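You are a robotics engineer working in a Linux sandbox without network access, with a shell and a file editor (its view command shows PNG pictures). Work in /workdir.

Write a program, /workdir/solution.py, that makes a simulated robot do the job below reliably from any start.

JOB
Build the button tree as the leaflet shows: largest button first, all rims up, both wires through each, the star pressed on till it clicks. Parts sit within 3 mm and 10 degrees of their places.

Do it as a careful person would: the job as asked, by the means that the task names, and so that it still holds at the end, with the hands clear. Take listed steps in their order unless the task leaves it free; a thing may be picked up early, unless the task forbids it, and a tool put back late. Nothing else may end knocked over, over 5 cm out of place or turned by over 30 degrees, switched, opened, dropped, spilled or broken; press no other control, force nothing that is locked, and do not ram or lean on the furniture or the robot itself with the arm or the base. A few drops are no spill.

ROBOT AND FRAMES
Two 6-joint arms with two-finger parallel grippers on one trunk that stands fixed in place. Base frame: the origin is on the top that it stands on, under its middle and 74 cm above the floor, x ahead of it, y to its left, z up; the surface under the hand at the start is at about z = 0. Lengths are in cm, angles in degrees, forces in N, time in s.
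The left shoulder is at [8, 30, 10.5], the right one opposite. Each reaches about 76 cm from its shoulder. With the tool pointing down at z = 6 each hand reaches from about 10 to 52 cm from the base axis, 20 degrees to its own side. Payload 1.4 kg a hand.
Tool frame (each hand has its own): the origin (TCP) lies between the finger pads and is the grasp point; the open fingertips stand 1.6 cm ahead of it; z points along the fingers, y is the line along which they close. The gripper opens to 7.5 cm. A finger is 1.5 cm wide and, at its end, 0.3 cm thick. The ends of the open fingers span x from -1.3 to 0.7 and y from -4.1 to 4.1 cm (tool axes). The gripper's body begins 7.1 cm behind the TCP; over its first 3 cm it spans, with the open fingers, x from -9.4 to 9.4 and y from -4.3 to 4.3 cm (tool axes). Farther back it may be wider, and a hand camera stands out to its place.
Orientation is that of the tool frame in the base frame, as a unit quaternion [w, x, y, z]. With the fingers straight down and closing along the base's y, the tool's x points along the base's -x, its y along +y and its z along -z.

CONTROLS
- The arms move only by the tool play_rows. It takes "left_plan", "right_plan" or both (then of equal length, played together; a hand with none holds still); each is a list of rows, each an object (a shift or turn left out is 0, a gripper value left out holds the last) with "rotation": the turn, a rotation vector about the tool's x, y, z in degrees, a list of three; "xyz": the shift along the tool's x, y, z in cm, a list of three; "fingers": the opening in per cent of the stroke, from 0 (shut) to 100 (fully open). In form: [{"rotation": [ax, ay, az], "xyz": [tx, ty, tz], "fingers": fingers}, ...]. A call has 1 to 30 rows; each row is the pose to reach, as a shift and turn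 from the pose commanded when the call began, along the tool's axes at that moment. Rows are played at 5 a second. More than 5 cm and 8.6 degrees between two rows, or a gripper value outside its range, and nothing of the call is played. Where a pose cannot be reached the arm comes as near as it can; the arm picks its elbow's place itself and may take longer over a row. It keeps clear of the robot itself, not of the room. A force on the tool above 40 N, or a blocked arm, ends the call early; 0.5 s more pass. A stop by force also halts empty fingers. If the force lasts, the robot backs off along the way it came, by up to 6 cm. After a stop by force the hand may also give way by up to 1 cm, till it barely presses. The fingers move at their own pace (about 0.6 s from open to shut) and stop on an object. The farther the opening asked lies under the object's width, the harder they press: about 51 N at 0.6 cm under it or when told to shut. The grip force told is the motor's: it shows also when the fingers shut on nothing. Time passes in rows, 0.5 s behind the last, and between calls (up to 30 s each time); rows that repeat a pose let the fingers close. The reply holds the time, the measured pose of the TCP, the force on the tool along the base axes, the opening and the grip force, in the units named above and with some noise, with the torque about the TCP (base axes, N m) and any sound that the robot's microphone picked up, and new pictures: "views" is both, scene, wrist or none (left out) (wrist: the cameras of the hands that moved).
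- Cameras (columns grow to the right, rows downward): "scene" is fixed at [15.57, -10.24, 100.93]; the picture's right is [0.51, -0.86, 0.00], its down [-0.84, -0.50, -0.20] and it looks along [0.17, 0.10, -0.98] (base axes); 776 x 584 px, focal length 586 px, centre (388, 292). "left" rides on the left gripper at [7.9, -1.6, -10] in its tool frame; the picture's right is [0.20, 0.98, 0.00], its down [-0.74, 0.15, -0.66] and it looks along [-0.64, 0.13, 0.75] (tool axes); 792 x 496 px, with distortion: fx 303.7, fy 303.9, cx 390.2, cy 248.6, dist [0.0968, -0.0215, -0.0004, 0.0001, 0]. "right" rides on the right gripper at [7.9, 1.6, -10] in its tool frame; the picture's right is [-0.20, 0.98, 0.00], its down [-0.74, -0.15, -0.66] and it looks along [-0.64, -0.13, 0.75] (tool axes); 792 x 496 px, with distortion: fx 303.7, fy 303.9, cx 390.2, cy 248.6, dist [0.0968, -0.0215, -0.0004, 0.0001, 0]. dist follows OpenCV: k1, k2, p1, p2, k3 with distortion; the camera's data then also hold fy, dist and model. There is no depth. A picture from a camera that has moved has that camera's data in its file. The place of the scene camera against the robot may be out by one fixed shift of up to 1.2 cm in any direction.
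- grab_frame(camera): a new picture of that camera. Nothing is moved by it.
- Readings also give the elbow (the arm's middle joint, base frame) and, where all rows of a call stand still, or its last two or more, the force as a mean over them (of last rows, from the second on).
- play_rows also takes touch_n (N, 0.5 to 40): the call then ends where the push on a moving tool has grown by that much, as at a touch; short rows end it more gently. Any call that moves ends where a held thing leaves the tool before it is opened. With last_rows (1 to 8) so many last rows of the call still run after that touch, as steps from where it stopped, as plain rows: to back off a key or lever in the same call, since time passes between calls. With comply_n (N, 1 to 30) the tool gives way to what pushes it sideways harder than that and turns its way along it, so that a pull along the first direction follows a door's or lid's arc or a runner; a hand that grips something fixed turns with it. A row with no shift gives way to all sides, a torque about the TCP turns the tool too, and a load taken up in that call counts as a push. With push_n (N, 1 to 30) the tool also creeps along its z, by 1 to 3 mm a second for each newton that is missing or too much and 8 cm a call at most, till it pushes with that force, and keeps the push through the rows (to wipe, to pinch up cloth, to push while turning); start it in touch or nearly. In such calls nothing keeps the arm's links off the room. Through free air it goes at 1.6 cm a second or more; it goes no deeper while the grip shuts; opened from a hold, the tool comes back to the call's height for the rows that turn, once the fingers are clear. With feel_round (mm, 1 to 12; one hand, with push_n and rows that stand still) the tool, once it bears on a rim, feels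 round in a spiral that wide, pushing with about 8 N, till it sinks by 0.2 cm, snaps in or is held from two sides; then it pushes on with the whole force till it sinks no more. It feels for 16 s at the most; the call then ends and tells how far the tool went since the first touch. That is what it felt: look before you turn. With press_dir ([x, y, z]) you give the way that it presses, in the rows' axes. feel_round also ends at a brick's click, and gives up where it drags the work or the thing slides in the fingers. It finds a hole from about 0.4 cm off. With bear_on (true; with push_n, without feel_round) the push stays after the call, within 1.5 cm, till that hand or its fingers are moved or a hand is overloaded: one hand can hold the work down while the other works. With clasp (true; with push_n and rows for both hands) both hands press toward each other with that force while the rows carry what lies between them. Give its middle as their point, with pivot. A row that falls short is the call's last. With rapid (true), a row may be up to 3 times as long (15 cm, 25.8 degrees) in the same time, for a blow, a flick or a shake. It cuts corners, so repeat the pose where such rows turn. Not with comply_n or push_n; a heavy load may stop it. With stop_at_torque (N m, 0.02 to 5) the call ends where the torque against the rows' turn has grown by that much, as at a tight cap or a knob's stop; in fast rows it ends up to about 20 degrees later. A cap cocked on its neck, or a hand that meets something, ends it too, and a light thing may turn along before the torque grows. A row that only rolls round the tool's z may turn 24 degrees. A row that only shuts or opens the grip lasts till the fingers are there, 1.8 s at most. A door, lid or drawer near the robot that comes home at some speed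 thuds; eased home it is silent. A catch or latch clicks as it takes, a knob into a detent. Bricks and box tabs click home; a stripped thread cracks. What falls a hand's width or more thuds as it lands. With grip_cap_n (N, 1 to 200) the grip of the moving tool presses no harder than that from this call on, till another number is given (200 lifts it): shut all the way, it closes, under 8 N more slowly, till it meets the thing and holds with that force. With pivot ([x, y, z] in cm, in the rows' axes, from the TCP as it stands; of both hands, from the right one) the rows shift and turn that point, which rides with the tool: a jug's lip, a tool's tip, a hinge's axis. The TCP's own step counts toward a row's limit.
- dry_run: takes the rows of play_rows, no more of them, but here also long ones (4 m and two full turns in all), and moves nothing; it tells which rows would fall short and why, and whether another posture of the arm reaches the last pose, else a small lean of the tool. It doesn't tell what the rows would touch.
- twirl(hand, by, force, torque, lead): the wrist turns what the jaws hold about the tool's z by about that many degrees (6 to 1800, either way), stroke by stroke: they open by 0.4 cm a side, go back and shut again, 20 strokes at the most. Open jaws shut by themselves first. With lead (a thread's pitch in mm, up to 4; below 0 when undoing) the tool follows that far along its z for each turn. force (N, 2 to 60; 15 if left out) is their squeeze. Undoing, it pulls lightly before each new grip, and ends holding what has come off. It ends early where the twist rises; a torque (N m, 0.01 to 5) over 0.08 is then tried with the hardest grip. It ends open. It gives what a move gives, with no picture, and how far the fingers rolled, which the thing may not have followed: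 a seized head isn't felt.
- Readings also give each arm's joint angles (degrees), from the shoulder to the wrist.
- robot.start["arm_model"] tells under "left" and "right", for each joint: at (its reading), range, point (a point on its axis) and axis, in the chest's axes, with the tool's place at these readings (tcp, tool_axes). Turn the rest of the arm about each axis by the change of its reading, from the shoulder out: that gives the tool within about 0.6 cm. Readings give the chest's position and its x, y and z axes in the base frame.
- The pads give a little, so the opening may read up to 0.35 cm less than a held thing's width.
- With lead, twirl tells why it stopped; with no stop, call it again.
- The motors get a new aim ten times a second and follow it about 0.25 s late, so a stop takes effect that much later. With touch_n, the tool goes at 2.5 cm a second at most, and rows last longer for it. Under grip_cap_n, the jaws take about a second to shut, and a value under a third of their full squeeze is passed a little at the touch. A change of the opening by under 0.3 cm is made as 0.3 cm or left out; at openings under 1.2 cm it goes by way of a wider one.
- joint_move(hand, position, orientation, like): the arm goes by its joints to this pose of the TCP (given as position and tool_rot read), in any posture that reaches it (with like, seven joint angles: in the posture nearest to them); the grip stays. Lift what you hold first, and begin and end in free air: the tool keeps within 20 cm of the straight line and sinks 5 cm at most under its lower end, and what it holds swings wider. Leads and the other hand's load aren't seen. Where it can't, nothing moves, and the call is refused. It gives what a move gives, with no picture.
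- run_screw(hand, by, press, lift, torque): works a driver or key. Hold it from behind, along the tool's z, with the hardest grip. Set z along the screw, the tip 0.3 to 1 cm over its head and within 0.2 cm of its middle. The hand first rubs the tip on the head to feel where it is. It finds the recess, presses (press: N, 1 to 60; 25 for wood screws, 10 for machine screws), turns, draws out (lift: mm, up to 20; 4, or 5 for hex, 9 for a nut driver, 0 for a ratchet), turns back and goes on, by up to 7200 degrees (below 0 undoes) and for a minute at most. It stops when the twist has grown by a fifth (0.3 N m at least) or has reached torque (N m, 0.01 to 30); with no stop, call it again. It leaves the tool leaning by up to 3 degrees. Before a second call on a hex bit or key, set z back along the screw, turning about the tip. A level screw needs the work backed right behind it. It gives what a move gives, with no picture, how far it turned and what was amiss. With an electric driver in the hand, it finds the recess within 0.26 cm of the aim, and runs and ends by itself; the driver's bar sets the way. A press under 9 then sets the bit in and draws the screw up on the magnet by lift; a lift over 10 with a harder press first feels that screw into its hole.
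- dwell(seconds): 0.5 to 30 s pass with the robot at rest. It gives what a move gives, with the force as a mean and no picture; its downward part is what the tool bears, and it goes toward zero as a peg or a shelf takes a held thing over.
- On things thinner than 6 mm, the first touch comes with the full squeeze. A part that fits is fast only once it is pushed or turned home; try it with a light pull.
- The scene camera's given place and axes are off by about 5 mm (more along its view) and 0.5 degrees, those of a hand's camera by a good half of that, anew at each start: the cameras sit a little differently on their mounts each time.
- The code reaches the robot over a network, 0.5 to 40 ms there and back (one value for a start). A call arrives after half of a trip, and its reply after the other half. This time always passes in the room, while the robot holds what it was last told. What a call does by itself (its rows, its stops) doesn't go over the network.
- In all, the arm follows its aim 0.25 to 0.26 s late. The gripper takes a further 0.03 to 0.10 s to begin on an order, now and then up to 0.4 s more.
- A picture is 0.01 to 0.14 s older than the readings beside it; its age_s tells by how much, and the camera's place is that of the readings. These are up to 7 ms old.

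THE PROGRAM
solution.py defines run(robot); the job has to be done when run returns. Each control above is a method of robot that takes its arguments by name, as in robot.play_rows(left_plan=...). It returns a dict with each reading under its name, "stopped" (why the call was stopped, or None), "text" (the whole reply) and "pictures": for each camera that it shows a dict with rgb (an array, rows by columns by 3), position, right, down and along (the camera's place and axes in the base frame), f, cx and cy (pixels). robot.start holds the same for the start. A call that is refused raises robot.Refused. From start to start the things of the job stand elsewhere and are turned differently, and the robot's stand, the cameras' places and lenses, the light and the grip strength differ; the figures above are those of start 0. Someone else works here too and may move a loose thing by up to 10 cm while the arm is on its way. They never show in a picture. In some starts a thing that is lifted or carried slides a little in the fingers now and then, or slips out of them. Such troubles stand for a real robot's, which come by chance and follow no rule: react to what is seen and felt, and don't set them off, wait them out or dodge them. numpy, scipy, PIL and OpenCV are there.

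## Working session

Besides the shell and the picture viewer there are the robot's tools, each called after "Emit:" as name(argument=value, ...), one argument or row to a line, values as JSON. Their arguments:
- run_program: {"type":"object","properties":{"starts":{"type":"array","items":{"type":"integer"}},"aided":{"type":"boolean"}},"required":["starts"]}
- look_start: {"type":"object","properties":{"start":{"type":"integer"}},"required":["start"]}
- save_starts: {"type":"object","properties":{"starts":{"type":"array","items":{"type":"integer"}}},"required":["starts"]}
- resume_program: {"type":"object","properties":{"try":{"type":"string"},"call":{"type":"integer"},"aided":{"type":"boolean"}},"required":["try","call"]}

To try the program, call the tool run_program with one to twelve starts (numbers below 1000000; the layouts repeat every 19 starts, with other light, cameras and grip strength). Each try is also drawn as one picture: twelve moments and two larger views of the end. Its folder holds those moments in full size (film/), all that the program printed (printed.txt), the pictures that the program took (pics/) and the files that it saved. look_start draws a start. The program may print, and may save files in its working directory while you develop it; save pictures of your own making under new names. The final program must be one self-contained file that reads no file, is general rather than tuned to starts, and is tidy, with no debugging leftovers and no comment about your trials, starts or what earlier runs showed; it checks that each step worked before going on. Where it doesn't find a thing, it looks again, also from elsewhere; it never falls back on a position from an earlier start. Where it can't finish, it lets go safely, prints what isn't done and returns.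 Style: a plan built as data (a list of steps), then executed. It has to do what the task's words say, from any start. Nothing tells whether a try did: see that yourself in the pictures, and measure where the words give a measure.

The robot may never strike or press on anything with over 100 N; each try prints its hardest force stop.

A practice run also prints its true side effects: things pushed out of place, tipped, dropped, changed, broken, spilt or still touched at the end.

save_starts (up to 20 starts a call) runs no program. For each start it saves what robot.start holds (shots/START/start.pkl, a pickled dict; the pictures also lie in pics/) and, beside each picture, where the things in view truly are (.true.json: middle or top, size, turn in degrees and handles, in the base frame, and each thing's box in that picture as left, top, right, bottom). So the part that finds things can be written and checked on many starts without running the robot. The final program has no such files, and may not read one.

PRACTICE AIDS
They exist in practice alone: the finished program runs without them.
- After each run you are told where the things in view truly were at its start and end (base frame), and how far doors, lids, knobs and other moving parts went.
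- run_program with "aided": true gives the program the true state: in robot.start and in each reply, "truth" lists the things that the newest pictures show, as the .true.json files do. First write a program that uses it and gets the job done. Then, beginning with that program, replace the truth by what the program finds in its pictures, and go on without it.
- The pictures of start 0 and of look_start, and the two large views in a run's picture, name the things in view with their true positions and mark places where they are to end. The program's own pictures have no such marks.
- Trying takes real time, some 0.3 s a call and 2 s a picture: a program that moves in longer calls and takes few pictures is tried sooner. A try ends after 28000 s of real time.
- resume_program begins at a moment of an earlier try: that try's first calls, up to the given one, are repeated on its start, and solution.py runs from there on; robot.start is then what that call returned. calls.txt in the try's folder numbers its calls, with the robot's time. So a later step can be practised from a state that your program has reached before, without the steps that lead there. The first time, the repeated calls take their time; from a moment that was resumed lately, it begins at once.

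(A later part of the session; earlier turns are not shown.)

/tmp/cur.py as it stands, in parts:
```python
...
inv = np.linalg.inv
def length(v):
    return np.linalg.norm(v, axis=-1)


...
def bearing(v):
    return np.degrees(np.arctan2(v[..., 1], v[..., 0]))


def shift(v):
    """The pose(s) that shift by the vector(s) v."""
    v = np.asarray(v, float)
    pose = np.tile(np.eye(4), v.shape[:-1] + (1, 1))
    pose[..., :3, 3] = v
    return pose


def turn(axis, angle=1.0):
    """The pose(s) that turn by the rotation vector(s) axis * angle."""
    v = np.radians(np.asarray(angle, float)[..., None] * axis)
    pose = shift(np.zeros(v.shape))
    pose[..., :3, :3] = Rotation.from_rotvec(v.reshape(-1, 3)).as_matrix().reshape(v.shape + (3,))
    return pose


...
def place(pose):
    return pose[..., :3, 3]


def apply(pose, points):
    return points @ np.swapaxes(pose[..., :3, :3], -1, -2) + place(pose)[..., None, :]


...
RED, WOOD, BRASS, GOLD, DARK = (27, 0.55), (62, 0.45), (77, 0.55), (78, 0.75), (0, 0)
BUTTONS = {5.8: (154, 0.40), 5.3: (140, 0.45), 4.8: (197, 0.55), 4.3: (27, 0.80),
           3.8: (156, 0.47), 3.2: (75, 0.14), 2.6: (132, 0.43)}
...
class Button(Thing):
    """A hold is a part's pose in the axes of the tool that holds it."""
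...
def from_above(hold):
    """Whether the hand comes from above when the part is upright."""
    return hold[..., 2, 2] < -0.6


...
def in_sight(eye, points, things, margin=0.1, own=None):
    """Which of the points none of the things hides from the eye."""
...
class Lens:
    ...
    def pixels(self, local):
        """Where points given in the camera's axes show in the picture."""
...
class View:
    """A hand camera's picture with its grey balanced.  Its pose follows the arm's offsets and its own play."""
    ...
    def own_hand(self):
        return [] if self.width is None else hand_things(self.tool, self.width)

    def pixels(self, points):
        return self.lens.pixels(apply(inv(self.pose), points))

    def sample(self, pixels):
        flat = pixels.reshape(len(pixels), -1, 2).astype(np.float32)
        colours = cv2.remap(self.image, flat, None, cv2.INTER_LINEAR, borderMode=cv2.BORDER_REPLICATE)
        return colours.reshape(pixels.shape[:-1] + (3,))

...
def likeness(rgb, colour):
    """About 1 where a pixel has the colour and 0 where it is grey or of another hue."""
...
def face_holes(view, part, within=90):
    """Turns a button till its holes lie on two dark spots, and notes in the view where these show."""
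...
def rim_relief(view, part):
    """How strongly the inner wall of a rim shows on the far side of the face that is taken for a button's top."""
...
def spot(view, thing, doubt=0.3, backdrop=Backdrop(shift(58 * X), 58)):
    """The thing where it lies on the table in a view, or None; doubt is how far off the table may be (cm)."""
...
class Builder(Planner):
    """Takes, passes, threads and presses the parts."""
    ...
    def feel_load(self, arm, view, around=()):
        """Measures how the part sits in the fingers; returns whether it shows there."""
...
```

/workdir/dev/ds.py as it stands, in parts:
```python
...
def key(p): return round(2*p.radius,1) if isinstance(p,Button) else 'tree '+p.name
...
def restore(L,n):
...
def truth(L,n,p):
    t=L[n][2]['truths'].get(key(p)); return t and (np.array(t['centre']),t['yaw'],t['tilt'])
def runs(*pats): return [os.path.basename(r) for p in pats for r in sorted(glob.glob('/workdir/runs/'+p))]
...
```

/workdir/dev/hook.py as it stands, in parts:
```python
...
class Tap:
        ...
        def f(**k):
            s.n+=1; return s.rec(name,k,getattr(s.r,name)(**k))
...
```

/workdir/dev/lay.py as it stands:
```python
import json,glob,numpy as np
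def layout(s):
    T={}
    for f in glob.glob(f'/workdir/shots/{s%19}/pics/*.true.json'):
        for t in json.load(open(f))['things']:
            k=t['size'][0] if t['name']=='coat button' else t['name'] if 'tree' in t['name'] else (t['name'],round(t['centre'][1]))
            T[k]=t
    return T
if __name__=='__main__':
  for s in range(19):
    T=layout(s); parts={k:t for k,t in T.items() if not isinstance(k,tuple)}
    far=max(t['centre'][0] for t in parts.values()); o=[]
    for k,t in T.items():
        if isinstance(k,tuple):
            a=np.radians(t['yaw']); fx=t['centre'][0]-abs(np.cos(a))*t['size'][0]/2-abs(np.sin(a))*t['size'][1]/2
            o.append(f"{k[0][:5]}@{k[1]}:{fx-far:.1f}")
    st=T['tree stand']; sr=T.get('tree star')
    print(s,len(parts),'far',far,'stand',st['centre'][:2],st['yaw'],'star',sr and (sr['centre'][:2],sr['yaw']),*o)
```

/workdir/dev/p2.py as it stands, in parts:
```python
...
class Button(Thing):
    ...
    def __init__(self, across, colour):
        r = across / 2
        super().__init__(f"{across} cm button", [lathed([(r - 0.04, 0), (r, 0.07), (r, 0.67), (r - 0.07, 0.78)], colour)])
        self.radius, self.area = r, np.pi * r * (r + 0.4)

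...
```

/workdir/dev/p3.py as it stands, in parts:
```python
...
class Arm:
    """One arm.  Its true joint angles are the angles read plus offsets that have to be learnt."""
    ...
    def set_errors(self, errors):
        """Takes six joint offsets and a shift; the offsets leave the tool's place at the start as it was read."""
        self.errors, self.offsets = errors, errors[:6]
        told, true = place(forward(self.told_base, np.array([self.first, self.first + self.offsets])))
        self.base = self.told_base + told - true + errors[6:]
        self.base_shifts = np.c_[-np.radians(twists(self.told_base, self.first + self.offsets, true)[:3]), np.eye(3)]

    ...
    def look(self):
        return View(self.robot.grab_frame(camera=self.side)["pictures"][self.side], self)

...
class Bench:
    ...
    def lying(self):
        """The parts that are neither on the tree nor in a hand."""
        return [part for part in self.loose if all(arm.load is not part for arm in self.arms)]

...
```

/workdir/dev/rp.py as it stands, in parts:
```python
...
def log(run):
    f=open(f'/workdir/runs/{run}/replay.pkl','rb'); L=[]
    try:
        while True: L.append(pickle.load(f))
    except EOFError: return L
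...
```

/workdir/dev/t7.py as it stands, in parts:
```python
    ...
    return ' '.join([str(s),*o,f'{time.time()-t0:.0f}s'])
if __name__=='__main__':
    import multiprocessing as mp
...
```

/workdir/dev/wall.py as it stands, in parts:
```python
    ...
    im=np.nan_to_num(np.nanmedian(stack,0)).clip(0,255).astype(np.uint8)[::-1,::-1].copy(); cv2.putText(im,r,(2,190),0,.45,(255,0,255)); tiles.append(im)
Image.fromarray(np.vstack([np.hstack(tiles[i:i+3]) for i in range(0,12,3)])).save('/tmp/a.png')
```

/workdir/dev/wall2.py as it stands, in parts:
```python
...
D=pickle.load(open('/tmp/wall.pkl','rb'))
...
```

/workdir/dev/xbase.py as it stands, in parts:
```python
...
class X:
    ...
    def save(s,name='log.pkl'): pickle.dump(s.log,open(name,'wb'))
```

```bash
cd /workdir/dev; ls ../runs | tail -7; grep -h "DROP" ../runs/024_*/say.txt | cut -c1-150 | sed 's/ cm button//' | awk '{print}' | head -60
```

```text
023_start132
024_start200
024_start201
024_start202
024_start203
024_start204
024_start205
DROP 3.8 from [22.97 18.44 18.95] stand 10.7 to [([22.3, 18.2, 0.4], 180, 'stand 10.5')]
DROP 3.8 from [31.52 13.66 10.15] stand 9.6 to [([30.8, 12.8, 0.4], 180, 'stand 8.5')]
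DROP 3.2 from [24.84  7.49 16.97] stand 0.8 to [([51.0, -8.4, 0.4], 180, 'stand 31.3')]
DROP 3.2 from [44.01  3.   18.17] stand 20.7 to [([36.5, 7.6, 0.4], 180, 'stand 12.6')]
DROP 2.6 from [25.71  8.   16.93] stand 1.8 to [([39.5, 10.8, 0.4], 180, 'stand 15.8')]
DROP 2.6 from [42.92  4.15  9.75] stand 19.4 to [([42.7, 4.4, 0.4], 180, 'stand 19.1')]
DROP 5.3 from [32.94 17.86 17.87] stand 14.3 to [([32.7, 17.9, 0.4], 0, 'stand 14.3')]
DROP 5.3 from [29.56  4.66 18.2 ] stand 2.0 to [([39.1, 3.0, 0.4], 180, 'stand 11.7')]
DROP 4.3 from [15.88 -4.09  9.45] stand 14.2 to [([15.9, -4.3, 0.4], 0, 'stand 14.3')]
DROP 4.3 from [27.86  6.48 17.91] stand 2.0 to [([29.6, 15.8, 0.4], 0, 'stand 11.5')]
DROP 3.8 from [ 30.61 -35.    18.96] stand 39.7 to [([29.0, -35.0, 0.4], 180, 'stand 39.6')]
DROP 3.8 from [37.3  -4.34 17.1 ] stand 13.5 to [([39.9, 12.4, 0.4], 0, 'stand 14.9')]
DROP 3.2 from [ 32.31 -10.46  23.3 ] stand 15.8 to [([32.3, -10.8, 0.4], 0, 'stand 16.1')]
DROP 3.2 from [29.94 35.2  18.69] stand 30.8 to [([30.1, 30.6, 1.6], 90, 'stand 26.2')]
DROP 2.6 from [30.   35.29 18.96] stand 30.9 to [([34.7, 36.1, 0.4], 180, 'stand 32.4')]
DROP 2.6 from [37.73 -4.6  23.07] stand 13.8 to [([32.4, -1.2, 0.4], 180, 'stand 7.6')]
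DROP 5.8 from [27.24 -2.67 17.37] stand 11.5 to [([26.5, -2.8, 0.4], 0, 'stand 11.0')]
DROP 5.8 from [27.45 -3.38 17.63] stand 12.1 to [([27.3, -3.4, 0.4], 0, 'stand 12.0')]
DROP 4.8 from [23.99  2.56 18.97] stand 6.2 to [([25.5, -3.8, 0.8], 170, 'stand 11.5')]
DROP 4.8 from [27.6  11.38 15.84] stand 10.9 to [([26.6, 0.0, 0.4], 0, 'stand 9.6')]
DROP 4.3 from [18.56  4.86 16.86] stand 0.9 to [([18.1, 5.0, 9.0], 0, 'stand 0.7')]
DROP 3.2 from [26.86  7.54 17.68] stand 8.7 to [([25.9, 8.8, 1.6], 90, 'stand 8.2')]
DROP 3.2 from [22.53  9.91 17.42] stand 6.2 to [([25.4, 9.9, 0.4], 0, 'stand 8.3')]
DROP 2.6 from [37.58 18.7   8.35] stand 23.4 to [([35.7, 18.0, 0.4], 0, 'stand 21.4')]
DROP 2.6 from [30.63  4.4  17.47] stand 11.9 to [([29.0, 5.0, 0.4], 0, 'stand 10.2')]
DROP star from [29.62 20.55 14.06] stand 19.2 to [([29.5, 8.9, 1.6], 78, 'stand 11.7')]
DROP star from [34.46 -0.2  19.61] stand 17.0 to [([44.1, -4.2, 0.9], 103, 'stand 27.5')]
DROP 5.8 from [ 37.52 -28.42  17.28] stand 30.4 to [([37.0, -28.7, 0.4], 0, 'stand 30.7')]
DROP 4.8 from [41.32  4.48 17.74] stand 2.3 to [([46.8, 13.1, 0.4], 0, 'stand 12.5')]
DROP 4.3 from [32.01 23.32 17.6 ] stand 22.7 to [([35.6, 23.6, 0.4], 180, 'stand 21.9')]
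DROP star from [20.48 -3.42 10.3 ] stand 20.1 to [([25.7, 11.4, 0.9], 103, 'stand 16.9')]
DROP 5.8 from [32.03 19.9  18.31] stand 13.6 to [([35.6, 16.2, 0.4], 0, 'stand 11.4')]
DROP 5.8 from [29.4   6.44 17.03] stand 0.7 to [([29.1, 6.6, 6.6], 0, 'stand 0.6')]
DROP 5.3 from [13.31 12.02  9.84] stand 17.0 to [([13.0, 11.6, 0.4], 0, 'stand 17.2')]
DROP 5.3 from [18.46  6.4  18.45] stand 10.9 to [([18.2, 6.1, 0.4], 0, 'stand 11.1')]
DROP 4.3 from [28.55 23.9  17.79] stand 17.2 to [([27.9, 24.1, 0.4], 0, 'stand 17.5')]
DROP 3.8 from [28.29 17.37 17.39] stand 10.7 to [([28.0, 17.4, 0.4], 0, 'stand 10.8')]
DROP star from [14.72 -9.64  6.86] stand 21.9 to [([11.8, -5.1, 0.9], 103, 'stand 21.1')]
DROP star from [41.92 -8.95 17.09] stand 19.9 to [([33.8, -13.0, 0.9], 103, 'stand 20.1')]
DROP 5.8 from [17.37  6.44 16.88] stand 0.1 to [([22.7, -0.7, 0.4], 180, 'stand 9.0')]
DROP 5.8 from [21.99 10.87 25.11] stand 6.4 to [([43.5, 0.9, 0.4], 180, 'stand 27.0')]
DROP 4.8 from [40.31  6.1  14.65] stand 23.3 to [([39.6, 6.3, 0.4], 0, 'stand 22.5')]
DROP 4.8 from [35.58  8.26  8.94] stand 18.3 to [([35.8, 8.2, 0.4], 0, 'stand 18.6')]
```

```bash
cd /workdir/runs; grep -n -B7 -A3 "passed its limit" 024_start204/say.txt | cut -c1-260 | head -30; echo ------; grep -n -B8 -A2 "passed its limit" 024_start201/say.txt | cut -c1-240 | head -40
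```

```text
118-[382s #280-302 cpu1.3] thread 
119-   #309 true way [0. 0.] z 9.2 yaw 1 tilt 1 F [ 0.3 -1.   0.8] 
120-[392s #313-313 cpu0.2] is_seated True z 8.58 [0.79 0.67 0.76 0.62] truth (array([29.1,  6.7,  9. ]), -85.0, 0)
121-[392s #313-313 cpu0.3] pin_stand stand: e[0.19 0.03] z-0.00 yaw e-0 n4
122-[400s #316-316 cpu0.3] pin_stand stand: e[0.19 0.04] z-0.00 yaw e-0 n4
123-[400s #313-316 cpu0.7] hover cost 0.9 left shove None
124-[407s #316-325 cpu0.1] close_in 3.8 cm button left w 5.62 at [28.35 30.47  1.77] tilt 25 q [ -1. -13.  52.  30.   8. -18.] 3.8 cm button: e[0.16 0.19] z-0.21 yaw e-1 F [-6.  -2.  19.8]
125:[408s #326] shut_on TROUBLE the left arm was stopped: stopped in row 1 (left hand): the force on the tool passed its limit at 40 N (the readings are from after the stop); the commanded pose is now the measured one
126:[408s #326] take TROUBLE the left arm was stopped: stopped in row 1 (left hand): the force on the tool passed its limit at 40 N (the readings are from after the stop); the commanded pose is now the measured one
127:[408s #326] fetch TROUBLE the left arm was stopped: stopped in row 1 (left hand): the force on the tool passed its limit at 40 N (the readings are from after the stop); the commanded pose is now the measured one
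128-[410s #326-327 cpu0.0] recover 
129-[410s #327-327 cpu0.3] pin_stand stand: e[0.19 0.05] z-0.00 yaw e-0 n4
130-[416s #332-332 cpu0.3] pin_stand stand: e[0.19 0.06] z-0.00 yaw e-0 n4
------
323-   #1262 way [0.03 0.02 0.57] spin [0.9 0.  0.6] sh [0.7  0.73 0.74 0.78] true way [0. 0.] z 12.7 yaw 0 tilt 178 F [0.9 0.2 1.4] 
324-[2392s #1236-1262 cpu2.0] thread 
325-   #1265 true way [0. 0.] z 11.5 yaw -1 tilt 178 F [1.1 0.6 0.6] 
326-[2399s #1269-1269 cpu0.4] is_seated True z 10.99 [0.73 0.74 0.77 0.67] truth (array([27.2,  4.6, 11.4]), -34.0, 180)
327-[2399s #1269-1269 cpu0.5] pin_stand stand: e[ 0.3  -0.08] z-0.00 yaw e1 n4
328-[2413s #1273-1273 cpu0.5] pin_stand stand: e[ 0.28 -0.08] z-0.00 yaw e1 n5
329-[2413s #1269-1273 cpu6.4] hover cost 42.7 right shove [-6.  0.  0.]
330-[2420s #1273-1277 cpu0.2] close_in star right w 1.45 at [  6.97 -16.51   2.06] tilt 18 q [71. -6. 48. 65.  4. 69.] star: e[-0.04 -0.75] z1.58 yaw e0 F [-0.4 -0.4  2.6]
331:[2422s #1278] take TROUBLE the right arm was stopped: stopped in row 11 (right hand): the force on the tool passed its limit at 49 N (the readings are from after the stop); the commanded pose is now the measured one
332:[2422s #1278] fetch TROUBLE the right arm was stopped: stopped in row 11 (right hand): the force on the tool passed its limit at 49 N (the readings are from after the stop); the commanded pose is now the measured one
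333-[2424s #1278-1279 cpu0.0] recover 
334-[2444s #1285-1285 cpu0.8] pin_stand stand: e[ 0.28 -0.1 ] z-0.00 yaw e-2 n7
335-[2450s #1287-1287 cpu0.8] pin_stand stand: e[ 0.27 -0.1 ] z-0.00 yaw e0 n8
336-[2450s #1279-1287 cpu10.8] hover cost 54.1 right shove [-5.8  -1.55  0.  ]
337-[2457s #1287-1292 cpu0.2] close_in star right w 1.45 at [  6.67 -15.4    2.06] tilt 18 q [77. -0. 43. 65.  2. 61.] star: e[-0.03 -0.7 ] z1.63 yaw e2 F [0.3 0.2 0.3]
338:[2460s #1293] take TROUBLE the right arm was stopped: stopped in row 12 (right hand): the force on the tool passed its limit at 43 N (the readings are from after the stop); the commanded pose is now the measured one
339:[2460s #1293] fetch TROUBLE the right arm was stopped: stopped in row 12 (right hand): the force on the tool passed its limit at 43 N (the readings are from after the stop); the commanded pose is now the measured one
340-[2462s #1293-1294 cpu0.0] recover 
341-[2462s #1294-1294 cpu0.8] pin_stand stand: e[ 0.29 -0.11] z-0.00 yaw e-2 n8
```

```bash
cd /workdir/runs; for r in 024_*; do echo $r; grep -B1 "inspect relief" $r/say.txt | grep -v "^--" | sed -E 's/.*feel_load True seen ([0-9.]+).* ([0-9.]+) cm button:.*, ([0-9]+)\)$/ \2 seen \1 tilt \3/; s/^\[([0-9]+)s #([0-9]+).*relief/  #\2/' | grep -v star | paste - - | cut -c1-90; done 2>&1 | head -90
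```

```text
024_start200
 3.8 seen 0.54 tilt 179	  #296 [0.79 6.  ] above False
 3.8 seen 0.55 tilt 180	  #316 [1.81 6.  ] above False
 3.8 seen 0.85 tilt 102	  #337 [32.55  1.81] above True
 3.8 seen 0.66 tilt 2	  #424 [31.24  1.81] above True
 3.8 seen 0.70 tilt 1	  #511 [28.08  1.81] above True
 3.8 seen 0.66 tilt 2	  #598 [28.95  1.81] above True
 3.8 seen 0.66 tilt 1	  #682 [26.95  1.81] above True
 3.8 seen 0.66 tilt 1	  #771 [26.12  1.81] above True
 3.8 seen 0.66 tilt 3	  #812 [1.2  1.81] above False
 3.8 seen 0.78 tilt 95	  #833 [1.51 1.2 ] above True
 3.2 seen 0.71 tilt 180	  #937 [1.66 6.  ] above False
 3.2 seen 0.74 tilt 180	  #963 [2.34 6.  ] above False
 3.2 seen 0.90 tilt 86	  #981 [2.67 2.34] above True
 2.6 seen 0.75 tilt 179	  #1080 [2.2 6. ] above False
 2.6 seen 0.73 tilt 180	  #1109 [1.72 6.  ] above False
 2.6 seen 0.85 tilt 97	  #1130 [17.33  1.72] above True
 2.6 seen 0.85 tilt 2	  #1314 [24.14  1.72] above True
 2.6 seen 0.89 tilt 0	  #1342 [19.9   1.72] above True
024_start201
 5.3 seen 0.92 tilt 0	  #133 [27.58  6.  ] above True
 5.3 seen 0.85 tilt 179	  #171 [2.34 6.  ] above False
 5.3 seen 0.63 tilt 179	  #190 [1.97 6.  ] above False
 5.3 seen 0.91 tilt 87	  #210 [24.86  1.97] above True
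 4.3 seen 0.84 tilt 0	  #341 [78.47  6.  ] above True
 4.3 seen 0.79 tilt 0	  #369 [71.96  6.  ] above True
 3.8 seen 0.70 tilt 180	  #435 [2.99 6.  ] above False
 3.8 seen 0.80 tilt 1	  #460 [33.12  6.  ] above True
 3.2 seen 0.84 tilt 1	  #510 [7.13 3.5 ] above True
 3.2 seen 0.90 tilt 0	  #538 [19.36  6.  ] above True
 3.2 seen 0.91 tilt 0	  #1140 [9.76 6.  ] above True
 2.6 seen 0.74 tilt 179	  #1209 [4.53 6.  ] above False
 2.6 seen 0.71 tilt 180	  #1228 [6.06 6.  ] above True
024_start202
 5.8 seen 0.75 tilt 1	  #60 [33.75  6.  ] above True
 5.8 seen 0.74 tilt 1	  #86 [36.61  6.  ] above True
 4.8 seen 0.64 tilt 170	  #249 [2.23 6.  ] above False
 4.8 seen 0.86 tilt 90	  #265 [23.15  2.23] above True
 4.8 seen 0.64 tilt 0	  #289 [43.58  6.  ] above True
 3.2 seen 0.89 tilt 0	  #449 [7.08 3.5 ] above True
 3.2 seen 0.90 tilt 0	  #591 [6.28 6.  ] above True
 3.2 seen 0.88 tilt 0	  #612 [21.39  6.  ] above True
 2.6 seen 0.89 tilt 0	  #694 [12.37  6.  ] above True
 2.6 seen 0.89 tilt 1	  #718 [25.53  6.  ] above True
  #825 [0. 6.] above False	  #826 [0. 6.] above False
  #849 [6. 0.] above True	  #873 [0. 6.] above False
  #894 [6. 0.] above True	
024_start203
 5.8 seen 0.85 tilt 0	  #63 [18.76  6.  ] above True
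 4.8 seen 0.70 tilt 0	  #219 [31.58  6.  ] above True
 4.3 seen 0.81 tilt 179	  #291 [2.25 6.  ] above False
 4.3 seen 0.86 tilt 101	  #308 [25.46  2.25] above True
  #586 [0. 6.] above False	  #609 [6. 0.] above True
024_start204
 5.8 seen 0.67 tilt 1	  #63 [14.41  6.  ] above True
 5.3 seen 0.93 tilt 0	  #118 [11.38  6.  ] above True
 5.3 seen 0.83 tilt 1	  #146 [20.4  6. ] above True
 4.3 seen 0.93 tilt 2	  #273 [13.48  6.  ] above True
 3.8 seen 0.66 tilt 1	  #363 [24.08  6.  ] above True
  #531 [0. 6.] above False	  #552 [6. 0.] above True
  #576 [0. 6.] above False	  #596 [6. 0.] above True
024_start205
 5.8 seen 0.79 tilt 179	  #71 [2.92 6.  ] above False
 5.8 seen 0.89 tilt 94	  #88 [27.42  2.92] above True
 5.8 seen 0.64 tilt 180	  #112 [1.7 6. ] above False
 5.8 seen 0.77 tilt 108	  #130 [27.55  1.7 ] above True
 5.3 seen 0.92 tilt 0	  #190 [4.18 3.5 ] above True
 4.8 seen 0.91 tilt 0	  #263 [9.25 6.  ] above True
 4.8 seen 0.93 tilt 0	  #289 [7.4 6. ] above True
 3.8 seen 0.84 tilt 1	  #397 [7.28 3.5 ] above True
 3.2 seen 0.90 tilt 0	  #453 [6.99 3.5 ] above True
```

```bash
cd /workdir/dev; export OMP_NUM_THREADS=1; grep -h "is_seated" ../runs/024_*/say.txt | grep -v ", 0)$" | grep -v ", [12])$" | cut -c1-140; cat > mkrim.py <<'E'
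# views of held buttons with the true face -> /tmp/rim.pkl
from ds import *
out=[]
for r in runs('017_*','019_*','023_*','024_*'):
    L=log(r); st=dict(L[0][2]); st['pictures']={k:dict(v,rgb=np.zeros((496,792,0),np.uint8)) for k,v in st['pictures'].items()}
    N=[n for n in range(len(L)) if 'state' in L[n][2]]; last=None
    for i,n in enumerate(N):
        S=L[n][2]['state']; side=L[n][1]['camera']
        if side not in S['arms']: continue
        A=S['arms'][side]; k=A['load']; tag=S['tag']
        if not isinstance(k,float) or not from_above(A['hold']) : continue
        kind='inspect' if tag[0] in('inspect','fetch') else 'measure' if tag[0]=='measure' else None
        if kind is None or kind=='measure' and last==(k,'measure'): continue
        last=(k,kind); tilt=None
        for m in N[i:i+12]:
            if L[m][2]['state']['arms'][side]['load']!=k: break
            t=L[m][2]['truths'].get(k)
            if t and abs(t['tilt']-90)>70 and t['centre'][2]>2: tilt=t['tilt']; break
        if tilt is None: continue
        out.append(dict(st=st,r=r,n=n,pic=L[n][2]['pictures'][side],side=side,A=A,k=k,up=tilt<90,kind=kind))
    del L
ups=[o for o in out if o['up']]; out=[o for o in out if not o['up']]+[o for i,o in enumerate(ups) if o['r'][:3]=='024' or o['kind']=='inspect' and i%2==0]
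pickle.dump(out,open('/tmp/rim.pkl','wb')); print(len(out),sum(not o['up'] for o in out))
E
python3 mkrim.py; ls -la /tmp/rim.pkl
cat > rim.py <<'E'
from dv import *
def load():
    for o in pickle.load(open('/tmp/rim.pkl','rb')):
        a=Arm(types.SimpleNamespace(start=o['st']),o['side']); A=o['A']; a.set_errors(A['errors']); a.mount=A['mount']; a.reply=A['reply']; v=View(o['pic'],a)
        p=Button(o['k'],BUTTONS[o['k']]); a.load,a.hold=p,A['hold']
        if Builder.feel_load(types.SimpleNamespace(),a,v): yield o,v,p
def crop(v,p,size=150):
    px=v.pixels(apply(p.pose,p.solids[0].corners)); c=(px.min(0)+px.max(0))/2; h=int(np.ptp(px,axis=0).max()*1.1)
    im=cv2.getRectSubPix(v.image.astype(np.float32),(h,h),tuple(map(float,c))); im=im*(150/np.percentile(im[h//3:-h//3,h//3:-h//3].max(2),60))
    return cv2.resize(im.clip(0,255).astype(np.uint8),(size,size),interpolation=cv2.INTER_CUBIC)
if __name__=='__main__':
    from PIL import Image
    R=[]
    for o,v,p in load():
        x=100*rim_relief(v,p); im=crop(v,p,175); cv2.putText(im,f"{o['r'][9:]}:{o['n']} {x:.1f}",(2,12),0,.45,(255,0,255)); R.append((o['up'],x,im))
    U=sorted([r for r in R if r[0]],key=lambda r:r[1]); D=sorted([r for r in R if not r[0]],key=lambda r:-r[1])
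    print(len(U),np.array([r[1] for r in U[:30]]).round(1)); print(len(D),np.array([r[1] for r in D]).round(1))
    T=[r[2] for r in U[:16]+D[:8]]
    Image.fromarray(np.vstack([np.hstack(T[i:i+8]) for i in range(0,24,8)])).save('/tmp/a.png')
E
python3 rim.py
```

```text
[776s #871-871 cpu0.4] is_seated True z 9.44 [0.76 0.63 0.7  0.68] truth (array([23.6,  7.7,  9.8]), -177.0, 180)
[840s #907-907 cpu0.8] is_seated False z 10.07 [0.04 0.76 0.04 0.66 0.02 0.68 0.04 0.68] truth (array([51. , -8.4,  0.4]), 134.0, 180)
[1065s #1057-1057 cpu1.0] is_seated False z 10.97 [0.04 0.66 0.05 0.64 0.04 0.58 0.05 0.61] truth (array([39.5, 10.8,  0.4]), -46.0, 180)
[258s #154-154 cpu0.4] is_seated False z 6.42 [0.43 0.85 0.65 0.9  0.53 0.87 0.65 0.88] truth (array([39.1,  3. ,  0.4]), 94.0, 180)
[2399s #1269-1269 cpu0.4] is_seated True z 10.99 [0.73 0.74 0.77 0.67] truth (array([27.2,  4.6, 11.4]), -34.0, 180)
[306s #238-238 cpu0.4] is_seated False z 7.80 [0.08 0.82 0.03 0.77 0.1  0.83 0.04 0.77] truth (array([25.5, -3.8,  0.8]), 88.0, 170)
[122s #58-58 cpu0.3] is_seated False z 6.24 [0.07 0.94 0.06 0.97 0.06 0.93 0.06 0.94] truth (array([22.7, -0.7,  0.4]), 157.0, 180)
278 32
-rw-r--r-- 1 agent agent 328640484 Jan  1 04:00 /tmp/rim.pkl
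246 [1.2 1.7 1.8 2.2 2.7 3.2 4.1 4.1 4.2 4.9 5.  5.1 5.7 6.3 6.5 6.7 7.  7.1 7.1 7.3 7.4 7.6 7.9 7.9 8.  8.2 8.3 8.4 8.4 8.6]
32 [6.1 4.5 3.7 3.6 3.2 3.  2.9 2.6 2.5 2.5 2.4 2.4 2.4 2.3 2.3 2.3 2.3 2.2 2.2 2.1 2.1 2.  1.8 1.7 1.7 1.7 1.7 1.5 1.5 0.9 0.8 0.8]
```

View /tmp/a.png

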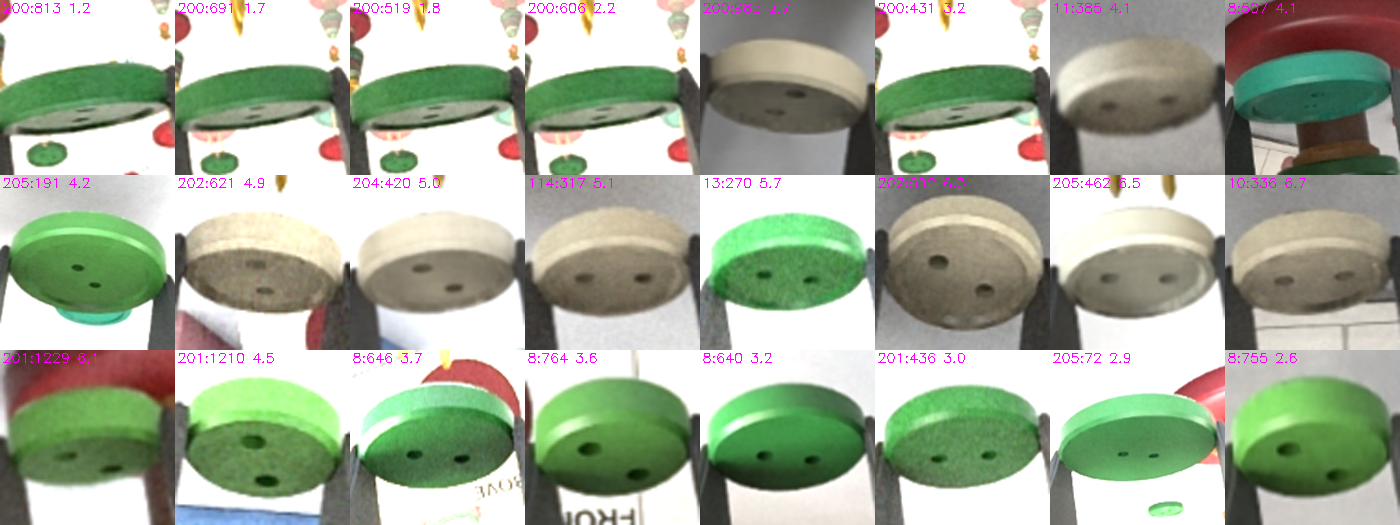

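```bash
cd /workdir/dev; export OMP_NUM_THREADS=1; cat > mkrim2.py <<'E'
# rectified faces of buttons, lying and held, with the true face -> /tmp/rim2.pkl
from ds import *
import multiprocessing as mp
def small(v,p):
    px=v.pixels(apply(p.pose,p.solids[0].corners)); lo=np.maximum(px.min(0)-10,0).astype(int); hi=(px.max(0)+10).astype(int)
    return dict(image=v.image[lo[1]:hi[1],lo[0]:hi[0]].copy(),lo=lo,pose=v.pose,lens=v.lens,part=p.pose,hand=[t.pose for t in v.own_hand()],tool=v.tool,width=v.width)
def one(r):
    out=[]; L=log(r); N=[n for n in range(len(L)) if 'state' in L[n][2] and L[n][1]['camera']!='scene']; group=0; last=None
    for i,n in enumerate(N):
        S=L[n][2]['state']; side=L[n][1]['camera']; A=S['arms'][side]; tag=S['tag']
        if S['stand'] is None or tag[0] not in('hover','close_in','inspect','fetch','view_of'): continue
        b=restore(L,n); a=b.arms[side=='right']; v=a.look()
        if a.load:
            p=a.load
            if not isinstance(p,Button) or not from_above(a.hold) or tag[0]=='view_of' or not b.feel_load(a,v): continue
            tilt=None
            for m in N[i:i+12]:
                if L[m][2]['state']['arms'][side]['load']!=key(p): break
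                t=L[m][2]['truths'].get(key(p))
                if t and abs(t['tilt']-90)>70 and t['centre'][2]>2: tilt=t['tilt']; break
            if tilt is not None: out.append(dict(small(v,p),r=r,n=n,k=key(p),up=tilt<90,kind='held'))
        else:
            for p in [p for p in b.lying() if isinstance(p,Button)][:1 if r[:3]!='017' else 7]:
                t=truth(L,n,p)
                if not t or t[0][2]>.5 or length(t[0]-place(v.pose))>34: continue
                p.pose=shift(t[0]*[1,1,0]); p.fallen=False; tw=spot(v,p)
                if not tw or length(tw.centre-t[0])>1.6: continue
                face_holes(v,tw); out.append(dict(small(v,tw),r=r,n=n,k=key(p),up=t[2]<90,kind=tag[0]))
    return out
if __name__=='__main__':
    out=sum(mp.Pool(2,maxtasksperchild=1).map(one,runs('017_*','019_*','023_*','024_*'),1),[])
    pickle.dump(out,open('/tmp/rim2.pkl','wb'))
    import collections; print(collections.Counter((o['kind'],o['up']) for o in out))
E
rm /tmp/rim.pkl; time python3 mkrim2.py; cat > rim2.py <<'E'
from dv import *
D=pickle.load(open('/tmp/rim2.pkl','rb'))
class V(View):
    def __init__(s,o): s.image,s.lens,s.o,s.width=o['image'],o['lens'],o,o['width']
    pose=property(lambda s:s.o['pose']); tool=property(lambda s:s.o['tool'])
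    def pixels(s,p): return View.pixels(s,p)-s.o['lo']
def get(o):
    p=Button(o['k'],BUTTONS[o['k']]); p.pose=o['part']; v=V(o); e=apply(inv(p.pose),place(v.pose)[None])[0]
    return v,p,length(e),np.degrees(np.arccos(e[2]/length(e)))
if __name__=='__main__':
    for kind in ('view_of','hover','close_in','held'):
        for up in (1,0):
            x=np.array([100*rim_relief(*get(o)[:2]) for o in D if o['kind']==kind and o['up']==up]); print(kind,up,len(x),np.percentile(x,[0,2,10,50,90,98,100]).round(1))
    from PIL import Image
    T=[]
    for k in BUTTONS:
        row=[]
        for kind,up in (('hover',1),('hover',0),('held',1),('held',0)):
            S=[]
            for o in D:
                if (o['k'],o['kind'],o['up'])==(k,kind,up):
                    v,p,d,inc=get(o); far=bearing(-apply(inv(p.pose),place(v.pose)[None])[0]); radii=np.arange(p.radius-1.2,p.radius+.1,.0125)
                    sh=-likeness(v.sample(v.pixels(apply(p.pose@turn(Z,far+np.arange(-180,180,2.)),np.outer(radii,X)+Z*.72))),DARK); S.append(sh-np.median(sh[:,20:60]))
            row.append(np.clip(128+250*np.mean(S,0),0,255).T if S else np.zeros((len(np.arange(k/2-1.2,k/2+.1,.0125)),180)))
        T.append(np.hstack(row))
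    Image.fromarray(np.vstack(T).astype(np.uint8)).resize((1080,1092)).save('/tmp/a.png')
E
python3 rim2.py
```

```text
Counter({('close_in', True): 571, ('held', True): 243, ('close_in', False): 160, ('hover', True): 154, ('view_of', True): 49, ('held', False): 24, ('hover', False): 17, ('view_of', False): 10})
view_of 1 49 [ 4.3  5.3  8.2 14.7 30.7 43.3 60.3]
view_of 0 10 [0.4 0.5 0.8 1.3 2.1 2.3 2.3]
hover 1 154 [ 2.2  3.6  6.3 13.3 31.2 52.1 87.4]
hover 0 17 [0.6 0.6 0.7 1.1 2.3 3.3 3.8]
close_in 1 571 [  1.3   3.9   6.6  13.5  31.1  59.2 110.8]
close_in 0 160 [ 0.3  0.5  0.7  1.5  4.4  6.9 16.3]
held 1 243 [  1.2   4.6   8.9  21.   49.1  79.  111.3]
held 0 24 [0.8 0.8 1.5 2.2 3.1 5.4 6.1]
real	1m11.690s
user	2m10.266s
sys	0m9.987s
```

View /tmp/a.png

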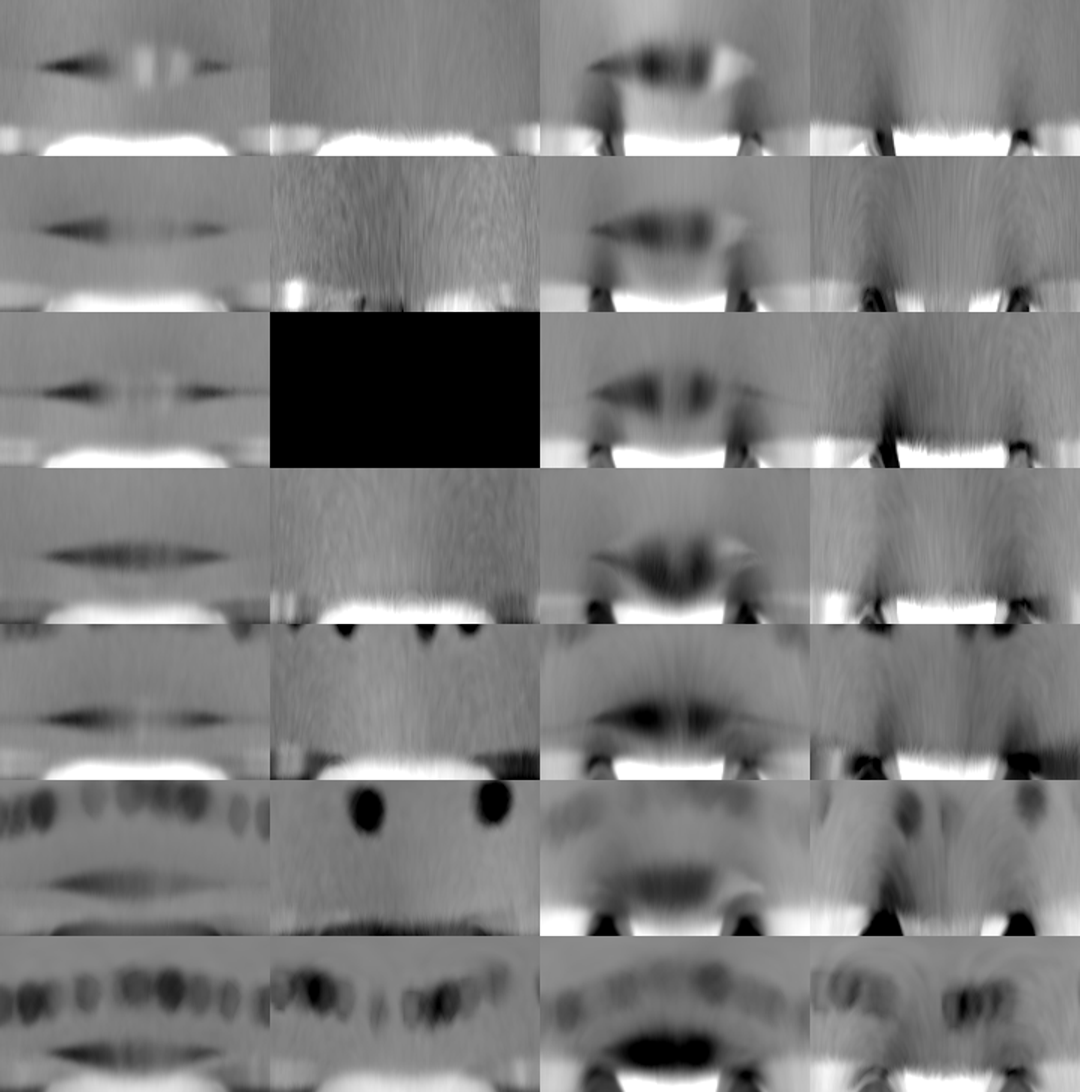

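```bash
cd /workdir/dev; export OMP_NUM_THREADS=1; cat > rim3.py <<'E'
from rim2 import *
import collections
def relief(view,part,mode,span=60,sec=6,out=.09,inn=.12):
    eye=apply(inv(part.pose),place(view.pose)[None])[0]; wall=max(.78*part.radius,1.07)
    spin=turn(Z,bearing(-eye)+np.linspace(-span,span,60))
    prof=np.array([[wall-inn,0,.64],[wall,0,.72],[wall+out,0,.8]])
    pts=apply(spin[:,None],prof+np.outer([-.05,0,.05],X)[:,None])   # az, off, 3, xyz
    world=apply(part.pose,pts); ok=in_sight(place(view.pose),world,view.own_hand(),.12).all((1,2))
    ok&=(length(np.abs(pts[:,1,0,:2])-[.6,0])>.36)
    sh=likeness(view.sample(view.pixels(world)),DARK); a,b=sh[...,1]-sh[...,0],sh[...,1]-sh[...,2]
    a,b=((x*ok[:,None]).reshape(sec,-1,3).sum(1)/(ok.reshape(sec,-1).sum(1)[:,None]+1) for x in (a,b))
    if mode==0: c=np.abs(a+b)/2
    if mode==1: c=np.maximum(np.abs(a+b)-np.abs(a-b),0)/2
    if mode==2: c=np.abs(a)
    return c.mean(0).max()
def rep(name,f):
    x=np.array([100*f(*get(o)[:2]) for o in D]); up=np.array([o['up'] for o in D]); kind=np.array([o['kind'] for o in D]); s=name
    for k in ('hover','close_in','held'): s+=f"  {k} up {np.percentile(x[up&(kind==k)],[0,2,10,50]).round(1)} dn {np.percentile(x[~up&(kind==k)],[50,90,100]).round(1)}"
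    print(s); return x
if __name__=='__main__':
  for mode in (0,1,2):
    for kw in (dict(),dict(span=75,sec=10),dict(out=.14,inn=.07)): rep(f'{mode} {list(kw)[:1]}',lambda v,p:relief(v,p,mode,**kw))
E
python3 rim3.py | sed 's/  */ /g'
```

```text
0 [] hover up [ 2.6 4.5 8.5 16.4] dn [ 1.5 12.7 13.8] close_in up [ 0. 5.1 9. 17.8] dn [ 1. 9.1 13.5] held up [ 6.2 9.1 17. 34.7] dn [ 1.8 37.9 50.8]
0 ['span'] hover up [ 4.2 5.2 9.4 16.7] dn [ 1.7 10.6 12. ] close_in up [ 0. 5.7 9.3 17.9] dn [ 0.9 8.3 12.3] held up [ 5.7 8.4 14.6 32.3] dn [ 1.8 32.6 39.8]
0 ['out'] hover up [ 2.7 4.6 8.5 16.6] dn [ 2.7 16.5 18.4] close_in up [ 0. 5. 8.6 18.1] dn [ 1.2 12.9 19.5] held up [ 5.9 10.4 17.2 34.8] dn [ 4.4 41.2 55. ]
1 [] hover up [ 0. 2. 5.3 13.8] dn [0.3 0.8 1.7] close_in up [ 0. 1.5 5.3 14.1] dn [0.3 1. 7.2] held up [ 0.1 2.2 9.1 26.1] dn [0.4 2.2 6. ]
1 ['span'] hover up [ 2.5 3.5 6.5 13.8] dn [0.3 0.9 1.2] close_in up [ 0. 3.7 6.6 14.3] dn [0.3 0.9 3.8] held up [ 1.5 5. 9.5 24. ] dn [0.4 1.6 5. ]
1 ['out'] hover up [ 0. 1.7 5.3 13.2] dn [0.3 0.7 2. ] close_in up [ 0. 2. 5.2 13.5] dn [0.3 0.9 7.4] held up [ 0.3 3.4 9.8 25.7] dn [0.4 2.2 4.9]
2 [] hover up [ 2.4 5.1 8.3 16.6] dn [ 1.6 14.6 19.8] close_in up [ 0. 4.9 9. 17.3] dn [ 1. 5.3 17.2] held up [ 3. 8.6 14.4 30.6] dn [ 2.2 10.4 24.2]
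2 ['span'] hover up [ 4. 6.2 9.5 16.8] dn [ 1.7 11.3 14.9] close_in up [ 0. 5.7 9.6 17.4] dn [1.1 4.3 9.4] held up [ 3.1 7.9 14.1 29.2] dn [ 2.5 8.8 14.4]
2 ['out'] hover up [ 2.2 4.4 7.2 15. ] dn [ 1.4 10.8 13.7] close_in up [ 0. 4.1 8.1 15.6] dn [ 0.9 4.1 13.8] held up [ 2.8 7.6 13.7 28.4] dn [ 2.1 5.6 19.8]
```

```bash
cd /workdir/dev; export OMP_NUM_THREADS=1; cat > /tmp/r4.py <<'E'
import sys; sys.path.insert(0,'/workdir/dev')
from rim3 import *
x=rep('x',lambda v,p:relief(v,p,1,span=75,sec=10)); G=collections.defaultdict(list)
for i,o in enumerate(D):
    if o['kind']=='held':
        c=[j for j in range(max(0,i-15),i) if D[j]['kind']=='close_in' and (D[j]['r'],D[j]['k'],D[j]['up'])==(o['r'],o['k'],o['up']) and o['n']-D[j]['n']<12][-2:]
        if len(c)==2: G[o['up']].append((np.median(x[c+[i]]),x[c+[i]],o['r'][9:],o['k']))
for up in (1,0):
    R=sorted(G[up],key=lambda r:r[0]*(1 if up else -1)); print(up,len(R)); [print('  ',*r[1:]) for r in R[:5]]
E
python3 /tmp/r4.py; grep -n "" ../runs/024_start200/say.txt | sed -n '/#337/,/#424/p' | cut -c1-175 | head -24
```

```text
x  hover up [ 2.5  3.5  6.5 13.8] dn [0.3 0.9 1.2]  close_in up [ 0.   3.7  6.6 14.3] dn [0.3 0.9 3.8]  held up [ 1.5  5.   9.5 24. ] dn [0.4 1.6 5. ]
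1 158
   [15.02  0.78  2.7 ] 204 5.3
   [3.65 2.18 8.65] 115 3.2
   [ 3.87  3.27 15.21] 132 3.2
   [ 3.89  2.93 22.49] 114 2.6
   [4.34 3.89 6.87] 114 3.2
0 12
   [0.94 1.07 4.9 ] 8 2.6
   [0.97 1.68 0.74] 201 5.3
   [0.77 0.82 1.1 ] 201 3.8
   [0.77 0.4  1.22] 201 2.6
   [0.54 0.28 0.4 ] 200 3.2
116:[384s #337-337 cpu0.5] pin_stand stand: e[0.33 0.02] z-0.00 yaw e-1 n7
117:[384s #338-338 cpu0.0] feel_load True seen 0.85 hold [ 0.35 -0.05  1.78] w 3.67 tilt 101.0 3.8 cm button: e[-0.11  0.2 ] z17.36 yaw e-1 truth (array([40.9, -4.1, 17.7]), -
118:[384s #337-338 cpu0.1] inspect relief [32.55  1.81] above True
119:[400s #338-347 cpu0.7] approach 
120:   #349 way [ 0.1   0.13 -1.53] spin [0.9 0.6 2.2] sh [0.67 0.77 0.57 0.56] true way [0.1 0.1] z 14.8 yaw 2 tilt 1 F [0.2 1.4 0.9] 
121:   #356 way [ 0.12 -0.1  -1.  ] spin [-0.4  1.  -1.2] sh [0.65 0.75 0.55 0.67] true way [ 0.2 -0.1] z 14.3 yaw 1 tilt 0 F [-0.7  0.8  0.4] 
122:   #363 way [ 0.1  -0.13  0.04] spin [ 0.3 -9.1 -1. ] sh [0.55 0.75 0.38 0.72] true way [0. 0.] z 13.5 yaw 1 tilt 1 F [ 0.   0.4 -1.3] 
123:   #366 way [ 0.08 -0.25 -1.06] spin [-0.1 -9.6 -0.5] sh [0.62 0.77 0.39 0.71] true way [ 0.  -0.1] z 14.6 yaw 1 tilt 1 F [ 0.2 -0.3 -2.4] 
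124:   #373 way [-0.1   0.12 -1.21] spin [0.4 8.9 1.8] sh [0.85 0.79 0.56 0.71] true way [0.  0.1] z 14.5 yaw 2 tilt 8 F [ 0.1 -1.3 -0.6] 
125:   #380 way [ 0.03 -0.13 -0.77] spin [-1.  -9.   0.2] sh [0.65 0.75 0.39 0.75] true way [-0.1  0. ] z 14.3 yaw 0 tilt 1 F [-0.1 -2.  -1.6] 
126:   #387 way [ 0.05 -0.03 -1.11] spin [0.4 9.  0. ] sh [0.82 0.78 0.61 0.77] true way [0.1 0. ] z 14.4 yaw 0 tilt 8 F [-0.6  1.6  0.9] 
127:   #394 way [-0.09  0.22 -0.94] spin [ 0.3  1.4 -0.9] sh [0.68 0.74 0.59 0.77] true way [-0.1  0.2] z 14.3 yaw -1 tilt 1 F [ 0.2 -3.1 -1. ] 
128:   #401 way [ 0.02 -0.2   0.  ] spin [ 0.2 -9.1 -0.1] sh [0.6  0.76 0.29 0.71] true way [ 0.1 -0.1] z 13.6 yaw 0 tilt 1 F [ 0.1 -0.7  0.2] 
129:   #404 way [-0.34 -0.61 -0.93] spin [-1.1 -8.9  0. ] sh [0.63 0.74 0.27 0.73] true way [ 0.  -0.2] z 14.6 yaw 0 tilt 1 F [-0.7 -3.2 -0.8] 
130:   #411 way [ 0.4   0.27 -1.16] spin [0.9 8.3 1.5] sh [0.87 0.78 0.61 0.78] true way [0.5 0.2] z 14.5 yaw 0 tilt 7 F [0.2 2.7 0.5] 
131:   #418 way [-0.73  0.06 -0.83] spin [-1.   1.2  1.3] sh [0.6  0.74 0.48 0.73] true way [-0.1  0.1] z 14.2 yaw -1 tilt 1 F [ 0.  -2.2 -1.4] 
132:[448s #423] thread TROUBLE the 3.8 cm button does not come to rest over the wires
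133:[449s #423-424 cpu0.0] recover 
134:[449s #424-424 cpu0.5] pin_stand stand: e[0.33 0.02] z-0.00 yaw e-0 n7
```

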